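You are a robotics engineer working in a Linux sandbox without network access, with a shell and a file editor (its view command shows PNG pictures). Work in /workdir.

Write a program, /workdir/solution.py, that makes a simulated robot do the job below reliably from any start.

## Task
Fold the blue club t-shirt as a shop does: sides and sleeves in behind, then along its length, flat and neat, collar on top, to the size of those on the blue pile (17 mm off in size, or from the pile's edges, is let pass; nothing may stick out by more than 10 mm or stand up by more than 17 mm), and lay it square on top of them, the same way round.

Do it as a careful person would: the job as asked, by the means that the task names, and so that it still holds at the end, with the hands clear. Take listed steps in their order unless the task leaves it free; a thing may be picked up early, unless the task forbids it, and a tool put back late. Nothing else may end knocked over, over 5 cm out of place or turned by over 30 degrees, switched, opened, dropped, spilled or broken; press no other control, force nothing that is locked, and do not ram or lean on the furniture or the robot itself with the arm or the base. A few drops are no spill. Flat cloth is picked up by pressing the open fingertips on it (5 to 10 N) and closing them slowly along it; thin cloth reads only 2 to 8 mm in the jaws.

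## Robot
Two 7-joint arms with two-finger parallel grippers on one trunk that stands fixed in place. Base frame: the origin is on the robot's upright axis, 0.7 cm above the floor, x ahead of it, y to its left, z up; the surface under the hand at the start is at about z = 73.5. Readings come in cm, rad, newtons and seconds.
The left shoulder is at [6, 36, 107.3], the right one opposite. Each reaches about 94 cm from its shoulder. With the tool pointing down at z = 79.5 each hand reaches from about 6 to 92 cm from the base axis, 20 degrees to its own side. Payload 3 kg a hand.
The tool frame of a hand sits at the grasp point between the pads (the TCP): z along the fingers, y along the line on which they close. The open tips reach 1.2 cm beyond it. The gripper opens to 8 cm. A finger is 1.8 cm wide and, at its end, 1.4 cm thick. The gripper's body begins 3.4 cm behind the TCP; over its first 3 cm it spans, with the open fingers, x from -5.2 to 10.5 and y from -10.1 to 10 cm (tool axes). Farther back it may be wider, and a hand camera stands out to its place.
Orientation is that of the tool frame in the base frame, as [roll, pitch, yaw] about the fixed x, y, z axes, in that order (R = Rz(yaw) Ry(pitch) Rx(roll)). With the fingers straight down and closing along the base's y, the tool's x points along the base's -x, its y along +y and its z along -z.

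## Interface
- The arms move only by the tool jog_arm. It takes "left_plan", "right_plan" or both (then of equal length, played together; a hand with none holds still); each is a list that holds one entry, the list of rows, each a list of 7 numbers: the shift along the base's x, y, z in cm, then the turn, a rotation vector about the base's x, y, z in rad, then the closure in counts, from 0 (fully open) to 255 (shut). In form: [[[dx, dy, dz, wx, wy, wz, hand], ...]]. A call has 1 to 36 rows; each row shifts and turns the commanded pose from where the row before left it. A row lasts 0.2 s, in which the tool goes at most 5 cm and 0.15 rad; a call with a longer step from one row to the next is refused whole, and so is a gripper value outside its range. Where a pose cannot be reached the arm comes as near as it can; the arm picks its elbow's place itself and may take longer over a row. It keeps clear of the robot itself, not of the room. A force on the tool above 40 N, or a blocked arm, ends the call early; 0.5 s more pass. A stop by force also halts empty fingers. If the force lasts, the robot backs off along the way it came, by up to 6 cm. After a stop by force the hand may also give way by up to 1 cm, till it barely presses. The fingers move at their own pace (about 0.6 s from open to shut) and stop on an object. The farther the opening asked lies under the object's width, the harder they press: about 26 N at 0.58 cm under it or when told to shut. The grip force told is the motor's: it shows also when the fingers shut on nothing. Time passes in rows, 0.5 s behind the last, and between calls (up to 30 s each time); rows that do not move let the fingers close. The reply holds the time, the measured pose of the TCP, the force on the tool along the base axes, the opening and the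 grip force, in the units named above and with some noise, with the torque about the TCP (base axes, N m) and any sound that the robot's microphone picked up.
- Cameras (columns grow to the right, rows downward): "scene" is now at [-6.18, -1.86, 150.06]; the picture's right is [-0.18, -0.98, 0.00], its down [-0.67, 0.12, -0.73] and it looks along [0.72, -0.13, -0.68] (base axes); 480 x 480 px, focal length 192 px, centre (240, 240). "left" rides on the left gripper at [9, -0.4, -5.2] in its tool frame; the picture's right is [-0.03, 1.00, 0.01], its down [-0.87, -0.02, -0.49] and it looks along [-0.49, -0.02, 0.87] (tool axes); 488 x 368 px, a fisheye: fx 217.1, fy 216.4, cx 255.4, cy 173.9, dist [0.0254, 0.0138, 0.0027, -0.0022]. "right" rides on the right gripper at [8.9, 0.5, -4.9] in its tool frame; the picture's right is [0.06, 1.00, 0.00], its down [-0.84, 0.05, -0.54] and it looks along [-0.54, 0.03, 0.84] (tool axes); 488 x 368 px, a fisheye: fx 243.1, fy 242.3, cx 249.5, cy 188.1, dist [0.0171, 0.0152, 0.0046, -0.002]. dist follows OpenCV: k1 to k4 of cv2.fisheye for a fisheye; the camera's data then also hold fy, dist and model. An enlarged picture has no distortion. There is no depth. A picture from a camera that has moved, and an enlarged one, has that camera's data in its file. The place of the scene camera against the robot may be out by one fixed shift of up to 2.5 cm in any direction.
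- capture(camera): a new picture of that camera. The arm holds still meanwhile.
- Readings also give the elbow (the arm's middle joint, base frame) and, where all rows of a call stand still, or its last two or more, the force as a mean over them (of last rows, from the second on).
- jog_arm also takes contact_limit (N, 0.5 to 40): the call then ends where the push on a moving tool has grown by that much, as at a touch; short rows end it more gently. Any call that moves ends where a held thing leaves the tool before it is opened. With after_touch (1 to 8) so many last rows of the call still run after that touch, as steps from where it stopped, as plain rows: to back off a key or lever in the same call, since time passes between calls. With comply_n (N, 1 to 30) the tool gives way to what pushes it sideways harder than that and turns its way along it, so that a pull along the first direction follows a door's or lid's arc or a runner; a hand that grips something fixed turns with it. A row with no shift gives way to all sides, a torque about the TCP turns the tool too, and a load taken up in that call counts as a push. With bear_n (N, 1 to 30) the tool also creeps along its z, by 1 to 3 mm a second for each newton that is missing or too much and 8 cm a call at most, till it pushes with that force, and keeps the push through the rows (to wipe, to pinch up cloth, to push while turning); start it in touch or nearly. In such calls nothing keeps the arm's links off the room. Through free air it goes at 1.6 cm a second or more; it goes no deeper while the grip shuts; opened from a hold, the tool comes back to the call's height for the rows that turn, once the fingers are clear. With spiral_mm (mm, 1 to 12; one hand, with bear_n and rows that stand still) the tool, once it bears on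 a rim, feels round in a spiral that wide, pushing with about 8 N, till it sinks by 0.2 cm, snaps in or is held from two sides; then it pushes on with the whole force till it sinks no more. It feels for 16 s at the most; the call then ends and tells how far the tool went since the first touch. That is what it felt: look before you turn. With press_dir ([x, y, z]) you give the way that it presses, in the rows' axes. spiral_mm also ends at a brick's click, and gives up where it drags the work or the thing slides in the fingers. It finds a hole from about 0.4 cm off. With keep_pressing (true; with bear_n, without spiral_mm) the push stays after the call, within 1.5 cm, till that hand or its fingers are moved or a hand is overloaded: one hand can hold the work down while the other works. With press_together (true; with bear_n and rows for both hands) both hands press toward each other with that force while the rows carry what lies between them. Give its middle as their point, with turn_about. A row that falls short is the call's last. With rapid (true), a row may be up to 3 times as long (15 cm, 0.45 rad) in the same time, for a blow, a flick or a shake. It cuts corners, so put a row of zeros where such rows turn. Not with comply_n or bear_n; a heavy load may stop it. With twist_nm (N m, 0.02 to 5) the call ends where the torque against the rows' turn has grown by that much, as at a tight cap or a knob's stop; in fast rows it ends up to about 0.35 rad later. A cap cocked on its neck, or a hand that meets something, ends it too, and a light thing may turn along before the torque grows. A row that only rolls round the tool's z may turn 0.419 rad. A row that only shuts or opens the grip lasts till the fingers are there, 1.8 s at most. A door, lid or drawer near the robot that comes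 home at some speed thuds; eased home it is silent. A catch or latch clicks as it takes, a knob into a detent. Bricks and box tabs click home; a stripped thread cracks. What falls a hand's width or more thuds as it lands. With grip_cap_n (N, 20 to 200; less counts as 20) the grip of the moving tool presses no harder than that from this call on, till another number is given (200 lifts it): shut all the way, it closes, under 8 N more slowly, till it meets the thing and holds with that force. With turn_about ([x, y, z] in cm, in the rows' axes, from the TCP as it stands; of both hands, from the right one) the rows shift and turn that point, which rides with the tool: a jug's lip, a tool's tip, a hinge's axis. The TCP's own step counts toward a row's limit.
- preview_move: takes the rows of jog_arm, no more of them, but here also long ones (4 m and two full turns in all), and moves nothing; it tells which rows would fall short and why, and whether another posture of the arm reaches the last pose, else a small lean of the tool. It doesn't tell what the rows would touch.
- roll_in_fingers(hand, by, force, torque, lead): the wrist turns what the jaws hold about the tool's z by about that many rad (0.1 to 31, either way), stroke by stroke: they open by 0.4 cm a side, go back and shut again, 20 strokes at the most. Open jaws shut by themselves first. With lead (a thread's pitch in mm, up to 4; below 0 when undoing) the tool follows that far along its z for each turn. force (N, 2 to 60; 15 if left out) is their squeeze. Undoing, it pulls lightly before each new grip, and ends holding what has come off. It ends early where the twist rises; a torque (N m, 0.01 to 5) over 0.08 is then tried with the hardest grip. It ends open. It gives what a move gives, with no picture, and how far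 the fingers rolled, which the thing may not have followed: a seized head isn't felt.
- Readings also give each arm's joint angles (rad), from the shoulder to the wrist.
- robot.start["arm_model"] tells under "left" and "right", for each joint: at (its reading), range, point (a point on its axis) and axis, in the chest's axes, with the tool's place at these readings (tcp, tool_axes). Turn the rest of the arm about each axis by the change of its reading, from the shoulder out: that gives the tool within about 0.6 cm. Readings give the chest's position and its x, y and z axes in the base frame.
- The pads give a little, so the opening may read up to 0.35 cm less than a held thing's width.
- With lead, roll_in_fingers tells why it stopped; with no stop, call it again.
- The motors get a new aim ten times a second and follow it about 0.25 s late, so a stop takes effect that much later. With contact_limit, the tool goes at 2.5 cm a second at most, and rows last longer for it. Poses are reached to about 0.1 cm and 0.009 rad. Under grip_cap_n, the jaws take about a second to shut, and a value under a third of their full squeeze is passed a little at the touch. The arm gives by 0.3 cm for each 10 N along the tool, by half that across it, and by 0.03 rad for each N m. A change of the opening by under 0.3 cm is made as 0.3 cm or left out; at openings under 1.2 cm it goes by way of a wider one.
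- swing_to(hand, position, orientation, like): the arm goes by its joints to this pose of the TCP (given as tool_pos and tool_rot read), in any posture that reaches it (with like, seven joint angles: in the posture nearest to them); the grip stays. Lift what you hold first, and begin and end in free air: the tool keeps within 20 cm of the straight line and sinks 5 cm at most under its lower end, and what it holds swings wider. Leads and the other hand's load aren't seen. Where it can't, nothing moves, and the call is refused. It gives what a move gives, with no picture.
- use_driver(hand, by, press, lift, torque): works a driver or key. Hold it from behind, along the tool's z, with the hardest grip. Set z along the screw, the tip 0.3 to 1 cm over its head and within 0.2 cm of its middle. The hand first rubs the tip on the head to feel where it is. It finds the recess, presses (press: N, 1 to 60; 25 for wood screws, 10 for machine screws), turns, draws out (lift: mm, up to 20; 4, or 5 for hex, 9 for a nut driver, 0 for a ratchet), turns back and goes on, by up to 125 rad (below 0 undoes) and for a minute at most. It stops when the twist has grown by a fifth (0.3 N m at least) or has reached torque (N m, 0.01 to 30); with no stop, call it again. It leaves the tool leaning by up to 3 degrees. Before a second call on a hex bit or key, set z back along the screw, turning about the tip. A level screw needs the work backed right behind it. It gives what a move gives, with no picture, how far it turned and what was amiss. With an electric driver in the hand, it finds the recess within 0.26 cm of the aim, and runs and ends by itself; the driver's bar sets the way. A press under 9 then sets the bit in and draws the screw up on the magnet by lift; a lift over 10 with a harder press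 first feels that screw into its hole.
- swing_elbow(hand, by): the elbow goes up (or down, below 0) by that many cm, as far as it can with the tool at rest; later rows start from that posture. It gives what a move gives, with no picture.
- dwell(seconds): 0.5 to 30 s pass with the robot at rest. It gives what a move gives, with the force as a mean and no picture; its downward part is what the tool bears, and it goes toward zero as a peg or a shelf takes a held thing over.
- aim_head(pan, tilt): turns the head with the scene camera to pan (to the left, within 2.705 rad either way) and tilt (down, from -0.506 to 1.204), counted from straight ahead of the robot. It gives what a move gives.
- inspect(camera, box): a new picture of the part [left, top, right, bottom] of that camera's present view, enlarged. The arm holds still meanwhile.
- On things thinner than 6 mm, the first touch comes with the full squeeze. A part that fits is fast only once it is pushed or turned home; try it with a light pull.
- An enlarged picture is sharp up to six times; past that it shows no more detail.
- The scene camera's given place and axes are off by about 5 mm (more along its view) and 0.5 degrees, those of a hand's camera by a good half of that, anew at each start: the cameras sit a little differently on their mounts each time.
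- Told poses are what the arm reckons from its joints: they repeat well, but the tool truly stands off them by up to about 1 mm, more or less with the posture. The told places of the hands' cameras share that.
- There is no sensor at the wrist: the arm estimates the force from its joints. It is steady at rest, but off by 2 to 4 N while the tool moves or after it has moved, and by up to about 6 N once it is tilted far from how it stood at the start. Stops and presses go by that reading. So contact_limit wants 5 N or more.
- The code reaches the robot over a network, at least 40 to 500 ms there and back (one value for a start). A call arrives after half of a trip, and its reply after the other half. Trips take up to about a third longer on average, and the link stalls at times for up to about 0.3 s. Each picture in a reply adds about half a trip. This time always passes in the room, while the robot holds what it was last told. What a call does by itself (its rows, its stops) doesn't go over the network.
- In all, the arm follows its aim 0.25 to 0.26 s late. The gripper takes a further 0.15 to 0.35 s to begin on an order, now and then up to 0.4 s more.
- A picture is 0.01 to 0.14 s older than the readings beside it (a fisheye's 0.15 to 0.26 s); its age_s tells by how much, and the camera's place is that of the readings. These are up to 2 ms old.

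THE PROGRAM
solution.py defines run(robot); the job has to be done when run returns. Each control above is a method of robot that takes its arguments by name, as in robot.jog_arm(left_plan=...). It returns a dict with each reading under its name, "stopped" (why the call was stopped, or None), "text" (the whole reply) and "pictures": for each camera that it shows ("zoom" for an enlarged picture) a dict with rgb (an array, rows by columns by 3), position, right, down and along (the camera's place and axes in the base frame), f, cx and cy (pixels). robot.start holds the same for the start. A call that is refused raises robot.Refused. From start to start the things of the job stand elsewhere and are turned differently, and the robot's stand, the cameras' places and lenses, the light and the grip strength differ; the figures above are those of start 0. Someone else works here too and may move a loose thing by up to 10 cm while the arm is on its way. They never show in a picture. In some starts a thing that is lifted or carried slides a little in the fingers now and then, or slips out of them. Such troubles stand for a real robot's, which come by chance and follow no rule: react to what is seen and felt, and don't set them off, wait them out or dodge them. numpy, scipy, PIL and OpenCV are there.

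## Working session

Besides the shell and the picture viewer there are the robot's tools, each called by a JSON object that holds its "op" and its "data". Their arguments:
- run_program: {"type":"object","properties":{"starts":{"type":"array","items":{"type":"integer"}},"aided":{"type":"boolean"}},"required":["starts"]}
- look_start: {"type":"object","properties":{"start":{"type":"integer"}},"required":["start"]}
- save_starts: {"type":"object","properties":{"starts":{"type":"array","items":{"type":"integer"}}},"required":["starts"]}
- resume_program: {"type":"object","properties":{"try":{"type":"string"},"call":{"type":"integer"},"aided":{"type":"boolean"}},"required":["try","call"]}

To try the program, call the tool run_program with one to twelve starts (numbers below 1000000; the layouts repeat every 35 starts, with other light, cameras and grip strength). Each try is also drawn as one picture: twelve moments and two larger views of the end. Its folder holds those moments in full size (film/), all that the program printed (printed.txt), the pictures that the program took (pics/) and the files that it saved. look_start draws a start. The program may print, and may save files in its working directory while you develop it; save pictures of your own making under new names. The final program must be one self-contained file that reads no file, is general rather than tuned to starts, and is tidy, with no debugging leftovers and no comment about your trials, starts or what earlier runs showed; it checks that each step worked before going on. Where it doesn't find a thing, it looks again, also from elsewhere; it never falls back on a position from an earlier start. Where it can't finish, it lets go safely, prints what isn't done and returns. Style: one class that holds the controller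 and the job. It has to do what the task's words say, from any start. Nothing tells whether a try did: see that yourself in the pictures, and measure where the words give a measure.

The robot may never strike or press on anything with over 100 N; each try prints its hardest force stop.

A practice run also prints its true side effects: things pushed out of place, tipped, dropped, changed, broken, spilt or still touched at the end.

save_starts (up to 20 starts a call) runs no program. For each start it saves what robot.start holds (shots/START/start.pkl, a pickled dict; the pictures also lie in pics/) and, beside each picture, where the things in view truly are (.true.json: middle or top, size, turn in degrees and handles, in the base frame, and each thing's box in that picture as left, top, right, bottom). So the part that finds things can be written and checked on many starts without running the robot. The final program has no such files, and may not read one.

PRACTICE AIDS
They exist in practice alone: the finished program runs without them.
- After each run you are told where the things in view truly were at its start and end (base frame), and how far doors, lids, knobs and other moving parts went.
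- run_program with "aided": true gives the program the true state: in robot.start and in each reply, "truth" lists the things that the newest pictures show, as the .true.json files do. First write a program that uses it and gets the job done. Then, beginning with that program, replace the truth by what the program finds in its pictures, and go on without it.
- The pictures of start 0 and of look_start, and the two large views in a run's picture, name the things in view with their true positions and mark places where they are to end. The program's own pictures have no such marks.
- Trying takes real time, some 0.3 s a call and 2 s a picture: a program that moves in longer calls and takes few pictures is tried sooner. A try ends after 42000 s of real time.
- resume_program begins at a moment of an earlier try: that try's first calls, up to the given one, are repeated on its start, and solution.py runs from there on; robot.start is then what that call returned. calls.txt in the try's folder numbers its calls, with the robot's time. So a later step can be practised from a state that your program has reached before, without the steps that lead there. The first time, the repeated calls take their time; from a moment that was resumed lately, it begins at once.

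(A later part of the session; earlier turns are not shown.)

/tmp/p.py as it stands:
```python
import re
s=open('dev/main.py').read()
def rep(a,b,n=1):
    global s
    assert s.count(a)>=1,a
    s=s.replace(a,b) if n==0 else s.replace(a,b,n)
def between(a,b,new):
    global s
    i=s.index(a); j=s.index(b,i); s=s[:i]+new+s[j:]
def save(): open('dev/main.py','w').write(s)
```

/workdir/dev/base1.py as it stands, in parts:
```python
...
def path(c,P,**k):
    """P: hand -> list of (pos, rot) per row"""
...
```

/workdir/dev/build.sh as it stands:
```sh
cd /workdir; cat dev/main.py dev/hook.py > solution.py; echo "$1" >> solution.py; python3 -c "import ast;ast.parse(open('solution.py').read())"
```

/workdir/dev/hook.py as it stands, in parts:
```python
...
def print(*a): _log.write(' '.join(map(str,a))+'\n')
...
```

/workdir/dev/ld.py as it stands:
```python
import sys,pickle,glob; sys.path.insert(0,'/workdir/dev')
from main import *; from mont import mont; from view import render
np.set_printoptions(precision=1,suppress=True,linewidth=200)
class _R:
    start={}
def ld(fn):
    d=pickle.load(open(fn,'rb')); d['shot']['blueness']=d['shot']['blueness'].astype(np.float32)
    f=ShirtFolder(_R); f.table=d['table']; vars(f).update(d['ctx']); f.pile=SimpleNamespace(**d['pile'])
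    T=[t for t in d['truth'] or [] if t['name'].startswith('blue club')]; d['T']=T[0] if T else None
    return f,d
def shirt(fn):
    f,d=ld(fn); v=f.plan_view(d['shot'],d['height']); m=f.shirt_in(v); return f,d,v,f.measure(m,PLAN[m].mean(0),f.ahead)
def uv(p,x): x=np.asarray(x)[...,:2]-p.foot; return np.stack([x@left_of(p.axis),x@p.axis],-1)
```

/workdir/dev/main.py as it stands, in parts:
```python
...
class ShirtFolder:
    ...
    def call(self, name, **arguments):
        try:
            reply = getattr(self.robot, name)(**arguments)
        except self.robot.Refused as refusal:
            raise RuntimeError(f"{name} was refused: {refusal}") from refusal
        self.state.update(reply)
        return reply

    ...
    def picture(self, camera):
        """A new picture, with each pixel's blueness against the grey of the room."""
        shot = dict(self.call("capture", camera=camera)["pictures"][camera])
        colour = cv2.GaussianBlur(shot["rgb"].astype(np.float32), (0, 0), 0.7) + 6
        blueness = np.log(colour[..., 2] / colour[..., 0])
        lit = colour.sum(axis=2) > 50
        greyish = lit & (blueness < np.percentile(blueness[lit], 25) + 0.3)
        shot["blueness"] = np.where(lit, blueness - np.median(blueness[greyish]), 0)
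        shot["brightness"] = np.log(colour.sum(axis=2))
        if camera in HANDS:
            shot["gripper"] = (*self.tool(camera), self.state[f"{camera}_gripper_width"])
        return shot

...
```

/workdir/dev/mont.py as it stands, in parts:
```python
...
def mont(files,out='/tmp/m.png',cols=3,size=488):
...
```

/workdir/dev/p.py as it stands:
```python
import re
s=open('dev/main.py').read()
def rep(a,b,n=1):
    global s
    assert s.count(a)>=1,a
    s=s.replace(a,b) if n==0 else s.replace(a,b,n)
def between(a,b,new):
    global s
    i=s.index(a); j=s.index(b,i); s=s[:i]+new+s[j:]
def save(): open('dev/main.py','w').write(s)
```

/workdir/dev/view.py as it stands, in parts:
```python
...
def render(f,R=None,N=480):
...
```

```bash
cd /workdir; cp dev/main.py dev/main_046.py; cat > /tmp/h.py <<'E'
import sys; sys.path.insert(0,'/workdir/dev')
from ld import *
for r in sorted(glob.glob('runs/046_*')):
    f,d=ld(r+'/v01_pile.pkl'); P=max((t for t in d['truth'] if t['name'].startswith('folded')),key=lambda t:t['top_z']); f2,d2=ld(r+'/v02_shirt.pkl'); zt=np.mean(np.array(d2['T']['own_corners'])[[0,1,3],2])-.1
    print(r[-2:],'table err %.2f'%(f.table-zt),'top %.1f'%(P['top_z']-zt),'stereo top-surface minus true top %.2f'%(f.table+f.pile.height-P['top_z']),'L%.1f W%.1f'%(f.pile.length,f.pile.width))
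E
python3 /tmp/h.py; head -8 runs/046_start36/log.txt | cut -c1-170; head -9 runs/046_start36/arm.txt | sed 's/ \[.*| / /'
```

```text
36 table err 0.04 top 4.0 stereo top-surface minus true top -0.19 L21.9 W18.2
37 table err 0.01 top 4.0 stereo top-surface minus true top -0.99 L21.9 W18.3
39 table err -0.01 top 4.0 stereo top-surface minus true top -0.94 L21.8 W18.2
40 table err -0.00 top 4.0 stereo top-surface minus true top -0.10 L21.8 W18.1
43 table err 0.04 top 4.1 stereo top-surface minus true top -0.53 L21.8 W18.2
45 table err 0.09 top 4.0 stereo top-surface minus true top -0.81 L22.1 W18.4
55 table err 0.01 top 4.0 stereo top-surface minus true top -0.99 L22.1 W18.3
57 table err 0.27 top 4.0 stereo top-surface minus true top -1.53 L22.3 W18.5
60 table err 0.01 top 4.0 stereo top-surface minus true top -1.12 L21.7 W18.0
61 table err 0.00 top 4.0 stereo top-surface minus true top -0.73 L22.3 W18.5
65 table err 0.02 top 4.0 stereo top-surface minus true top -1.28 L21.8 W18.3
68 table err 0.00 top 4.0 stereo top-surface minus true top -0.53 L22.1 W18.3
survey n0 t0 real0
      > 9 jog_arm the right forearm leant on something, up to 38 N
      ! elbow to wall 10 9
      swing 10 right [ 0.4 -0.8 -0.2  2.8 -0.5  1.  -2. ]
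      > 10 swing_to the right forearm leant on something, up to 38 N
    relief 1  n17 mid 3.8 med 3.7 max 10.9 [4.  1.9]
    table 75.21 yaw -10.5 near 34.1 mat 45.5 origin [38.5  3.6] pile c[ 47.8 -39.9] a-23.7 L21.9 W18.2 h3.80 e[ 46.7 -38.6] ea-23.7
    look 19 c[62.9 -5.2] a-3.3 L19.5 W21.1 area 363 flat/sl 0 0.834 0.914 off -1.7 open 0.24 top 7.3
2 jog_a t2.6 wall 99 [ 47.  -22.9  33.    0.   -0.2  -0. ] e[  7. -35. 140.] q[ 0.1 -0.2  0.2  2.3  0.1  1.3  0.2]
6 jog_a t6.8 wall 21 [ 47.  -23.   33.    0.   -0.2  -0. ] e[  7. -35. 140.] q[ 0.1 -0.2  0.2  2.3  0.1  1.3  0.2]
7 jog_a t10.8 wall 21 [ 47.  -23.   33.    0.   -0.2  -0. ] e[  7. -35. 140.] q[ 0.1 -0.2  0.2  2.3  0.1  1.3  0.2]
8 jog_a t15.3 wall 21 [ 47.  -23.   31.3   0.   -0.2  -0. ] e[  7. -35. 140.] q[ 0.1 -0.2  0.2  2.3  0.1  1.3  0.2]
9 jog_a t20.5 wall 10 [ 41.4 -35.4  36.    2.5   0.3  -0.3] e[-10. -44. 134.] q[ 0.4 -0.8 -0.2  2.8 -0.5  1.  -2. ]
10 swing t22.0 wall 17 [ 41.4 -35.4  36.    2.5   0.3  -0.3] e[-12. -36. 135.] q[ 0.1 -0.8  0.1  2.8 -0.3  0.9 -2.2]
12 jog_a t24.0 wall 21 [ 47.9 -28.7  26.9   2.5   0.3  -0.3] e[  1. -34. 140.] q[ 0.  -0.4  0.2  2.7 -0.4  0.6 -1.9]
14 jog_a t25.9 wall 20 [ 47.9 -39.8  27.1   2.5   0.3  -0.2] e[ -0. -36. 139.] q[-0.1 -0.5  0.   2.8 -0.4  0.5 -2.2]
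16 jog_a t27.4 wall 19 [ 41.9 -34.7  27.    2.5   0.3  -0.3] e[ -7. -35. 137.] q[ 0.  -0.7  0.1  2.9 -0.4  0.6 -2.1]
```

```bash
cd /workdir && python3 dev/rl.py 9 - $(for s in 36 37 39 55 57 60 61 65 68; do ls runs/046_start$s/hm_02*; done) $(for s in 36 37 39 55 57 60 61 65 68; do ls runs/046_start$s/hm_03*; done); for s in 36 37 39 55 57 60 61 65 68; do echo "== $s"; sed -n '/^fold_length/,$p' runs/046_start$s/log.txt | grep -E "pinch|over|relief|rel " | sed 's/diff [0-9.]*//; s/lean[0-9.]*//g; s/ mid [0-9.]*//' | cut -c5-110; done
```

```text
== 36
pinch 121  l [39.8 11.2  1.7]  F5 w0.21 r [38.  -1.7  1.6]  F4 w0.33 dt 7.4
pinch 134  r [62.1 -0.2  1.8]  F13 w0.72 dt 12.1
over: emblem moved [-0.9  0.2] hang [18.2 16.7 17.7]
rel [-0.   4.8] w 0.63
relief 2 laid n148 med 7.4 max 9.5 top 9.1 neck [ 1.8 20.1] hem [16.8 18.1] foldc [1.6 2.5]
relief 3  n158 med 6.9 max 8.8 top 7.8 neck [ 1.4 20.6] hem [17.2 18.3] foldc [0.5 0.9]
rel [-0.1  4. ] w 0.21
relief 4  n171 med 6.8 max 8.5 top 7.8 neck [ 1.4 20.6] hem [17.1 18.2] foldc [0.7 1.1]
rel [-5.   5.7] w 0.18
relief 5  n183 med 6.7 max 8.4 top 7.8 neck [ 1.3 20.5] hem [17.1 18.3] foldc [0.7 1.1]
rel [-2.7  4.6] w 0.18
relief 6  n195 med 6.8 max 8.5 top 7.8 neck [ 1.3 20.5] hem [17.1 18.2] foldc [0.7 1. ]
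rel [-3.7  5. ] w 0.24
relief 7  n210 med 6.8 max 8.5 top 8.0 neck [ 1.3 20.4] hem [17.1 18.2] foldc [0.7 0.9]
== 37
pinch 124  l [49.2  4.3  1.5]  F5 w0.34 r [51.9 -8.7  1.7]  F5 w0.25 dt 8.6
pinch 137  r [63.3  0.2  1.9]  F12 w1.14 dt 10.1
over: emblem moved None hang [13.9 17.4 15.3]
rel [-0.1  4.9] w 0.93
relief 2 laid n151 med 6.3 max 8.2 top 8.8 neck [-0.3 20.2] hem [21.2 17.9] foldc [0.4 2.2]
relief 3  n160 med 5.3 max 6.4 top 6.4 neck [ 0.3 20.8] hem [21.1 18.3] foldc [-0.3  0.8]
rel [-6.9 13.3] w 0.3
relief 4  n172 med 5.4 max 6.9 top 7.5 neck [-1.2 20.8] hem [21.1 18.2] foldc [-0.1  1.4]
relief 5  n180 med 5.5 max 6.6 top 6.6 neck [-1.2 20.8] hem [21.1 18.2] foldc [-0.2  1.4]
rel [-0.7  3.7] w 0.34
relief 6  n192 med 5.2 max 6.5 top 7.0 neck [-1.5 19. ] hem [20.9 18.1] foldc [-0.6  0.7]
== 39
pinch 121  l [34.6 15.6  1.7]  F5 w0.87 r [37.   3.7  2. ]  F3 w0.87 dt 12.6
pinch 134  r [60.  10.8  1.8]  F12 w1.10 dt 10.7
over: emblem moved [-0.4  1. ] hang [15.1 13.6 17. ]
rel [0.1 4.9] w 1.03
relief 2 laid n147 med 6.4 max 9.2 top 9.6 neck [-0.8 18.3] hem [16.1 19. ] foldc [-0.8  0.4]
relief 3  n156 med 5.5 max 6.9 top 7.2 neck [-0.9 18.3] hem [16.8 19.3] foldc [-1.5 -1.1]
rel [ 3.3 17.8] w 0.11
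relief 4  n168 med 5.5 max 6.7 top 7.1 neck [-0.7 18.8] hem [16.9 19.5] foldc [-1.1 -0.4]
rel [ 2.5 17.9] w 0.27
== 55
pinch 152  l [36.5  9.2  1.8]  F4 w0.30 r [35.6 -2.5  1.7]  F6 w0.33 dt 8.5
pinch 166  r [61.3  0.9  1.8]  F4 w0.90 dt 10.7
over: emblem moved [-0.1  0.5] hang [16.2 17.8 17.2]
rel [-0.   4.9] w 0.8
relief 2 laid n180 med 6.3 max 8.1 top 8.8 neck [-1.5 19.5] hem [20.3 19.5] foldc [0.  1.9]
relief 3  n190 med 5.2 max 6.0 top 6.7 neck [-1.8 19.5] hem [20.4 19.6] foldc [-0.8  0.8]
rel [ 4.3 17.3] w 0.4
relief 4  n202 med 5.4 max 8.3 top 8.1 neck [-0.7 19.9] hem [20.4 19.6] foldc [0.5 1. ]
rel [-2.5 17. ] w 0.28
relief 5  n215 med 5.4 max 7.7 top 7.7 neck [-0.2 19.8] hem [20.4 19.7] foldc [0.8 0.9]
== 57
pinch 123  l [37.8 15.4  6.8]  F-0 w3.64 r [40.2  3.3  6.8]  F-1 w3.61 dt 11.0
ng again: the pinch caught no cloth.
pinch 136  l [38.7 15.4  1.8]  F2 w0.39 r [41.7  3.5  1.5]  F3 w0.53 dt 11.0
pinch 149  r [61.4 14.5  1.6]  F12 w0.84 dt 10.6
over: emblem moved [-0.4 -0.5] hang [16.7 19.1 16.5]
rel [-0.1  4.9] w 0.76
relief 2 laid n163 med 6.4 max 7.9 top 8.6 neck [ 0.5 20.3] hem [22.  19.3] foldc [1.2 2.9]
relief 3  n173 med 5.1 max 5.8 top 6.0 neck [ 0.6 20.8] hem [21.8 19.7] foldc [-0.   1.9]
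self.travel(self.over_stack(start, 14))
== 60
pinch 158  l [48.1 14.3  1.8]  F2 w0.22 r [47.6  2.3  1.8]  F3 w0.29 dt 8.5
pinch 171  r [61.5  8.1  1.7]  F11 w0.86 dt 18.3
over: emblem moved [ 0.  -0.3] hang [17.3 17.8 16.4]
rel [-0.  5.] w 0.77
relief 2 laid n184 med 6.4 max 10.9 top 8.9 neck [-0.9 19.6] hem [19.2 17.5] foldc [1.6 2. ]
relief 3  n194 med 5.1 max 10.9 top 6.4 neck [-0.8 20.6] hem [19.4 18. ] foldc [0.5 1.1]
rel [-6.2  7.3] w 0.33
relief 4  n206 med 5.3 max 6.3 top 7.0 neck [-2.  20.4] hem [19.4 18. ] foldc [0.4 1.7]
== 61
pinch 114  l [39.4  4.3  1.7]  F2 w0.27 r [36.7 -8.2  1.6]  F2 w0.19 dt 6.1
pinch 127  r [61.1 -8.9  1.7]  F12 w0.87 dt 9.5
over: emblem moved [-0.9 -0.3] hang [17.5 15.6 17.1]
rel [0.  4.9] w 0.76
relief 2 laid n142 med 7.0 max 10.1 top 9.3 neck [-0.5 21.3] hem [15.8 18.7] foldc [2.1 2.2]
relief 3  n152 med 6.2 max 7.4 top 7.0 neck [-0.2 21.6] hem [16.1 19.1] foldc [0.2 0.8]
relief 4  n161 med 6.7 max 7.6 top 6.8 neck [-0.2 21.6] hem [16.1 19. ] foldc [0.2 0.8]
rel [-1.2  4.7] w 0.15
relief 5  n174 med 6.1 max 7.4 top 7.1 neck [-0.8 21.4] hem [16.1 19.1] foldc [0.  0.7]
self.travel(self.over_stack(start, 14))
== 65
pinch 123  l [49.   7.2  1.8]  F2 w0.25 r [48.1 -5.3  2. ]  F2 w0.53 dt 12.4
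pinch 136  r [62.1 -0.4  1.8]  F10 w1.12 dt 11.8
over: emblem moved [-0.1  0.2] hang [16.6 17.5 17.4]
rel [0.  5.1] w 0.96
relief 2 laid n149 med 6.2 max 9.3 top 9.8 neck [-1.  20.8] hem [20.6 20.2] foldc [1.1 2.7]
relief 3  n158 med 5.2 max 6.0 top 6.7 neck [-1.2 21.1] hem [20.6 20.4] foldc [0.1 1.7]
== 68
pinch 152  l [38.1  4.5  1.6]  F4 w0.25 r [39.6 -8.   1.7]  F5 w0.29 dt 8.1
pinch 165  r [62.1  0.5  1.8]  F12 w0.94 dt 10.7
over: emblem moved [-0.1  0. ] hang [16.5 17.9 17.1]
rel [0.1 4.8] w 0.79
relief 2 laid n178 med 7.2 max 8.1 top 8.0 neck [-0.8 19.7] hem [20.6 17.2] foldc [-1.2  2. ]
relief 3  n188 med 6.5 max 7.1 top 6.7 neck [-0.7 19.8] hem [20.8 17.4] foldc [-1.6  1.4]
rel [-5.3 15.5] w 0.14
relief 4  n201 med 6.5 max 7.2 top 7.0 neck [-0.3 20.1] hem [20.9 17.5] foldc [-0.6  1.4]
rel [ 3.  17.2] w 0.25
```

View /tmp/m.png

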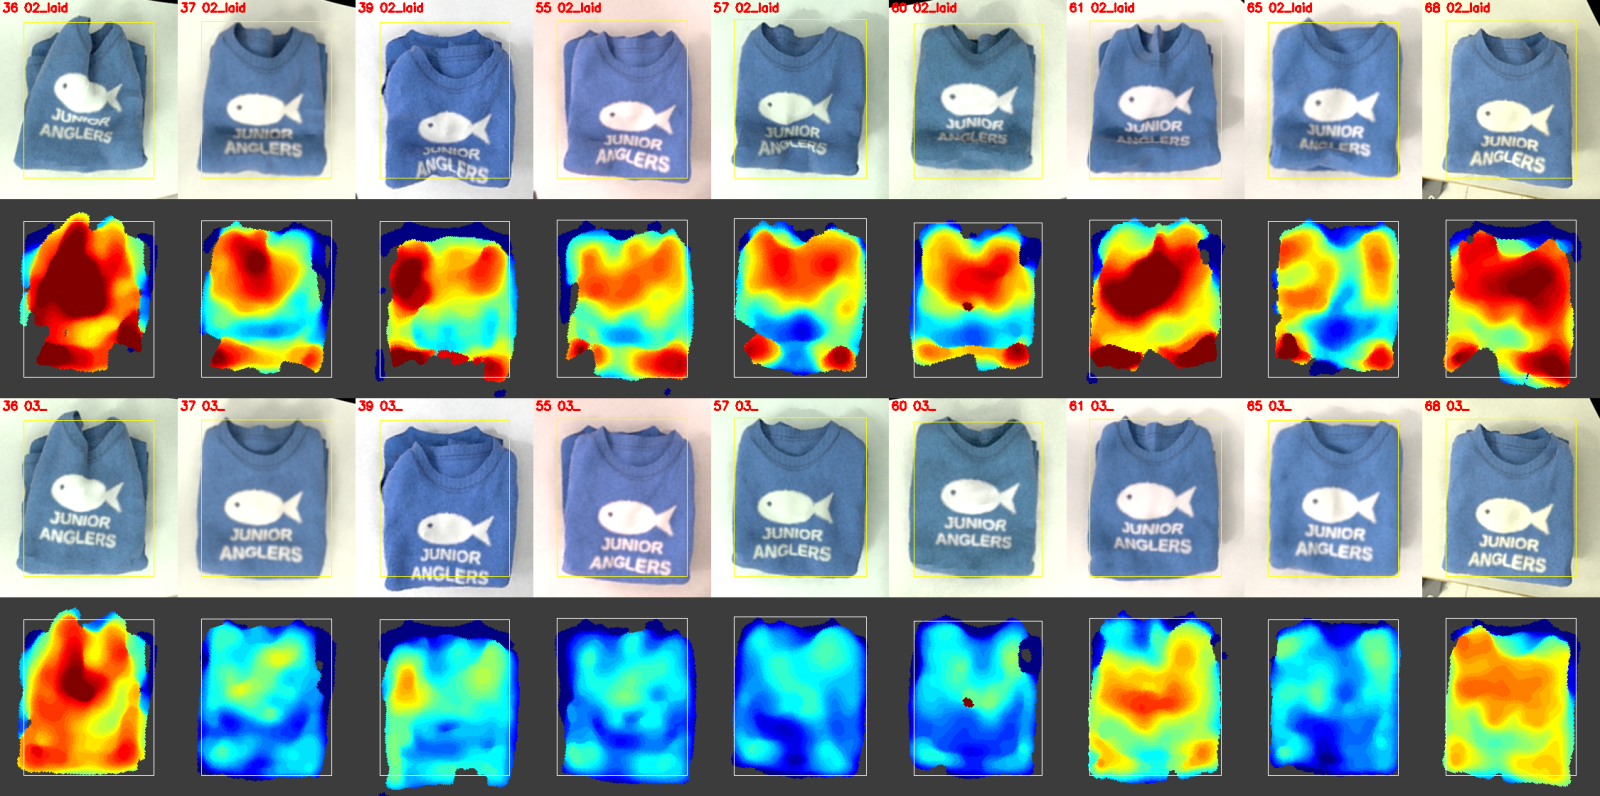

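```bash
cd /workdir && python3 - <<'E'
import sys; sys.path.insert(0,'dev')
from ld import *
A=[];B=[];C=[]
for s in (36,61,60,57,68,39):
    r='runs/046_start%d'%s; fs=sorted(glob.glob(r+'/v*_shirt.pkl')); z=sorted(glob.glob(r+'/pics/*zoom*.png'))
    A.append(render(fs[-2],R=24)); B.append(render(fs[-1],R=15)); im=cv2.imread(z[0]); C.append(np.uint8(255*(im/np.percentile(im,95)).clip(0,1)**.6))
mont(A+B+C,cols=6,size=265)
E
```

```text
(no output)
```

View /tmp/m.png

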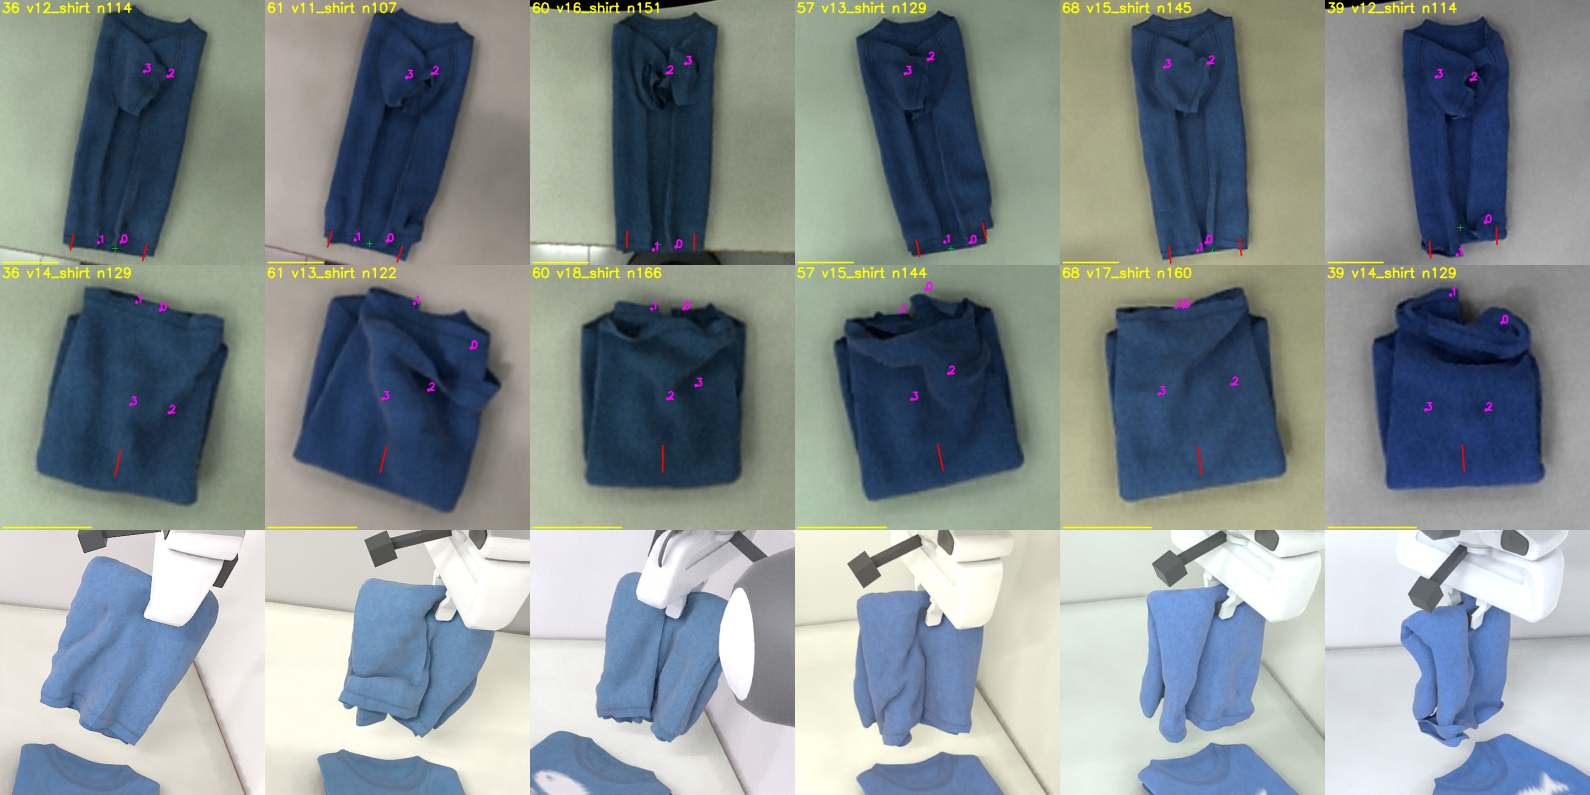

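```bash
cd /workdir && python3 - <<'E'
exec(open('dev/p.py').read())
rep('''        """A new picture, with each pixel's blueness against the grey of the room."""
''','''        """A picture once the arms have settled, with each pixel's blueness against the room's grey."""
        self.call("dwell", seconds=0.7)
''')
save()
E
sh dev/build.sh "Dev.STOP_AT='pick'"
```

```text
(no output)
```

{"op": "run_program", "data": {"starts": [57,65,60,40], "aided": true}}

```text
start 57: the program ran to its end; ended at 44 s after 31 calls; force stops 0; side effects: none; picture: runs/047_start57/film.png
truly, at the start (base frame, cm): blue club t-shirt middle [47.2, 22.2, 77.7], its own corners (two of the hem, then the upper outer ends) [[49.1, 22.1, 75.2], [44.2, 26.6, 75.2], [41.0, 29.3, 75.6], [55.7, 17.2, 75.2]], the middle of its top edge [43.7, 33.1, 75.3], 24% lying open; green cleaner bottle middle [50.0, 64.1, 79.7], turned -95.0 degrees; pink leader spool middle [41.0, 64.4, 77.0], turned -78.0 degrees; red spare spool middle [31.7, 65.1, 77.0], turned -105.0 degrees; amber oil dropper middle [44.2, 71.3, 79.3], turned -88.0 degrees; folded club t-shirt middle [56.3, -26.1, 78.1]; blue washer tub middle [22.9, 61.7, 77.1], turned -44.0 degrees; purple wax stick middle [36.5, 73.1, 77.9], turned -51.0 degrees; folded club t-shirt middle [55.9, -26.8, 76.1]; yellow grease jar middle [29.6, 74.3, 77.1], turned -45.0 degrees; white swab tube middle [43.9, 79.0, 78.7], turned -63.0 degrees
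truly, at the end (base frame, cm): blue club t-shirt middle [47.2, 22.2, 77.6], its own corners (two of the hem, then the upper outer ends) [[49.1, 22.1, 75.2], [44.2, 26.6, 75.2], [41.0, 29.3, 75.6], [55.7, 17.2, 75.2]], the middle of its top edge [43.7, 33.1, 75.3], 24% lying open; green cleaner bottle middle [50.0, 64.1, 79.7], turned -95.0 degrees; pink leader spool middle [41.0, 64.4, 77.0], turned -78.0 degrees; amber oil dropper middle [44.2, 71.3, 79.3], turned -88.0 degrees; red spare spool middle [31.7, 65.1, 77.0], turned -105.0 degrees; purple wax stick middle [36.5, 73.1, 77.9], turned -51.0 degrees; white swab tube middle [43.9, 79.0, 78.7], turned -63.0 degrees

start 65: the program ran to its end; ended at 56 s after 31 calls; force stops 0; side effects: none; picture: runs/047_start65/film.png
truly, at the start (base frame, cm): blue club t-shirt middle [71.4, -7.8, 76.4], its own corners (two of the hem, then the upper outer ends) [[73.0, -8.8, 73.9], [71.0, -2.5, 73.9], [69.6, 1.5, 74.3], [76.3, -16.4, 73.9]], the middle of its top edge [73.9, 3.4, 74.0], 24% lying open; folded club t-shirt middle [71.2, -39.5, 76.8]; folded club t-shirt middle [70.7, -40.1, 74.8]; blue washer tub middle [54.4, 41.1, 75.8], turned -115.0 degrees; red spare spool middle [63.0, 41.4, 75.7], turned -86.0 degrees; pink leader spool middle [73.9, 39.3, 75.7], turned -64.0 degrees
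truly, at the end (base frame, cm): blue club t-shirt middle [71.4, -7.8, 76.4], its own corners (two of the hem, then the upper outer ends) [[73.0, -8.8, 73.9], [71.0, -2.5, 73.9], [69.6, 1.5, 74.3], [76.3, -16.4, 73.9]], the middle of its top edge [73.9, 3.4, 74.0], 24% lying open; blue washer tub middle [54.4, 41.1, 75.8], turned -115.0 degrees; red spare spool middle [63.0, 41.4, 75.7], turned -86.0 degrees; orange bearing carton middle [54.0, 50.5, 75.9], turned -97.0 degrees; pink leader spool middle [73.9, 39.3, 75.7], turned -64.0 degrees; purple wax stick middle [68.7, 51.0, 76.6], turned -122.0 degrees; yellow grease jar middle [62.0, 56.0, 75.8], turned -66.0 degrees; amber oil dropper middle [72.3, 55.3, 78.0], turned -136.0 degrees; green cleaner bottle middle [84.1, 38.5, 78.4], turned -49.0 degrees; white swab tube middle [81.8, 47.9, 77.4], turned -144.0 degrees

start 60: the program ran to its end; ended at 53 s after 28 calls; force stops 0; side effects: none; picture: runs/047_start60/film.png
truly, at the start (base frame, cm): blue club t-shirt middle [68.4, 0.4, 76.0], its own corners (two of the hem, then the upper outer ends) [[70.3, 0.1, 73.6], [66.0, 5.2, 73.6], [63.2, 8.3, 74.0], [76.1, -5.7, 73.5]], the middle of its top edge [66.4, 11.7, 73.6], 24% lying open; folded club t-shirt middle [71.6, -34.6, 76.4]; folded club t-shirt middle [70.8, -34.6, 74.4]; blue washer tub middle [54.4, 49.3, 75.5], turned -115.0 degrees; red spare spool middle [65.5, 48.4, 75.4], turned -66.0 degrees; pink leader spool middle [74.0, 47.0, 75.4], turned -38.0 degrees
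truly, at the end (base frame, cm): blue club t-shirt middle [68.4, 0.4, 76.0], its own corners (two of the hem, then the upper outer ends) [[70.3, 0.1, 73.6], [66.0, 5.2, 73.6], [63.2, 8.3, 74.0], [76.1, -5.7, 73.5]], the middle of its top edge [66.4, 11.7, 73.6], 24% lying open; blue washer tub middle [54.4, 49.3, 75.5], turned -115.0 degrees; red spare spool middle [65.5, 48.4, 75.4], turned -66.0 degrees; pink leader spool middle [74.0, 47.0, 75.4], turned -38.0 degrees; purple wax stick middle [67.0, 60.7, 76.3], turned -48.0 degrees; orange bearing carton middle [51.9, 60.7, 75.6], turned -120.0 degrees; yellow grease jar middle [58.1, 64.0, 75.5], turned -87.0 degrees; amber oil dropper middle [74.7, 62.2, 77.7], turned -116.0 degrees; green cleaner bottle middle [85.7, 55.0, 78.1], turned -56.0 degrees; white swab tube middle [85.0, 61.1, 77.1], turned -73.0 degrees

start 40: the program ran to its end; ended at 41 s after 28 calls; force stops 0; side effects: none; picture: runs/047_start40/film.png
truly, at the start (base frame, cm): blue club t-shirt middle [68.2, 0.5, 77.0], its own corners (two of the hem, then the upper outer ends) [[69.6, -0.8, 74.5], [68.8, 5.8, 74.5], [68.2, 10.0, 74.9], [71.3, -8.8, 74.5]], the middle of its top edge [72.8, 11.1, 74.5], 24% lying open; folded club t-shirt middle [68.6, -34.6, 77.4]; folded club t-shirt middle [67.9, -34.9, 75.4]; blue washer tub middle [58.9, 45.2, 76.4], turned -71.0 degrees
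truly, at the end (base frame, cm): blue club t-shirt middle [68.2, 0.5, 77.0], its own corners (two of the hem, then the upper outer ends) [[69.6, -0.8, 74.5], [68.8, 5.8, 74.5], [68.2, 10.0, 74.9], [71.3, -8.8, 74.5]], the middle of its top edge [72.8, 11.1, 74.5], 24% lying open; blue washer tub middle [58.9, 45.2, 76.4], turned -71.0 degrees; red spare spool middle [64.5, 48.3, 76.3], turned -97.0 degrees; orange bearing carton middle [61.7, 56.4, 76.5], turned -113.0 degrees; pink leader spool middle [73.0, 45.7, 76.3], turned -104.0 degrees; purple wax stick middle [70.9, 57.0, 77.2], turned -111.0 degrees; yellow grease jar middle [65.9, 61.0, 76.4], turned -73.0 degrees; green cleaner bottle middle [82.6, 54.1, 79.0], turned -127.0 degrees; amber oil dropper middle [78.5, 60.2, 78.6], turned -134.0 degrees; white swab tube middle [89.2, 55.4, 78.0], turned -80.0 degrees
```

```bash
cd /workdir && sed -i 's/046_/047_/' /tmp/h.py && python3 /tmp/h.py
```

```text
40 table err 0.01 top 4.0 stereo top-surface minus true top 0.01 L21.7 W18.1
57 table err 0.29 top 4.0 stereo top-surface minus true top -0.81 L21.9 W18.2
60 table err 0.01 top 4.0 stereo top-surface minus true top -1.12 L21.9 W18.0
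65 table err 0.02 top 4.0 stereo top-surface minus true top -0.98 L21.7 W18.0
```

```bash
cd /workdir && ls dev && wc -l dev/main.py
```

```text
b2.py
base0.py
base1.py
brief.py
build.sh
elb.py
fk.py
geo.py
hm.py
hook.py
last.sh
lay.py
ld.py
logs.sh
main.py
main_021.py
main_031.py
main_039.py
main_042.py
main_046.py
mont.py
ov.py
p.py
q3.py
res.py
rl.py
sv.py
t1.py
t10.py
t11.py
t2.py
t3.py
t4.py
t5.py
t6.py
t7.py
t8.py
t9.py
tab.py
tv.py
view.py
z.py
zs.sh
1203 dev/main.py
```

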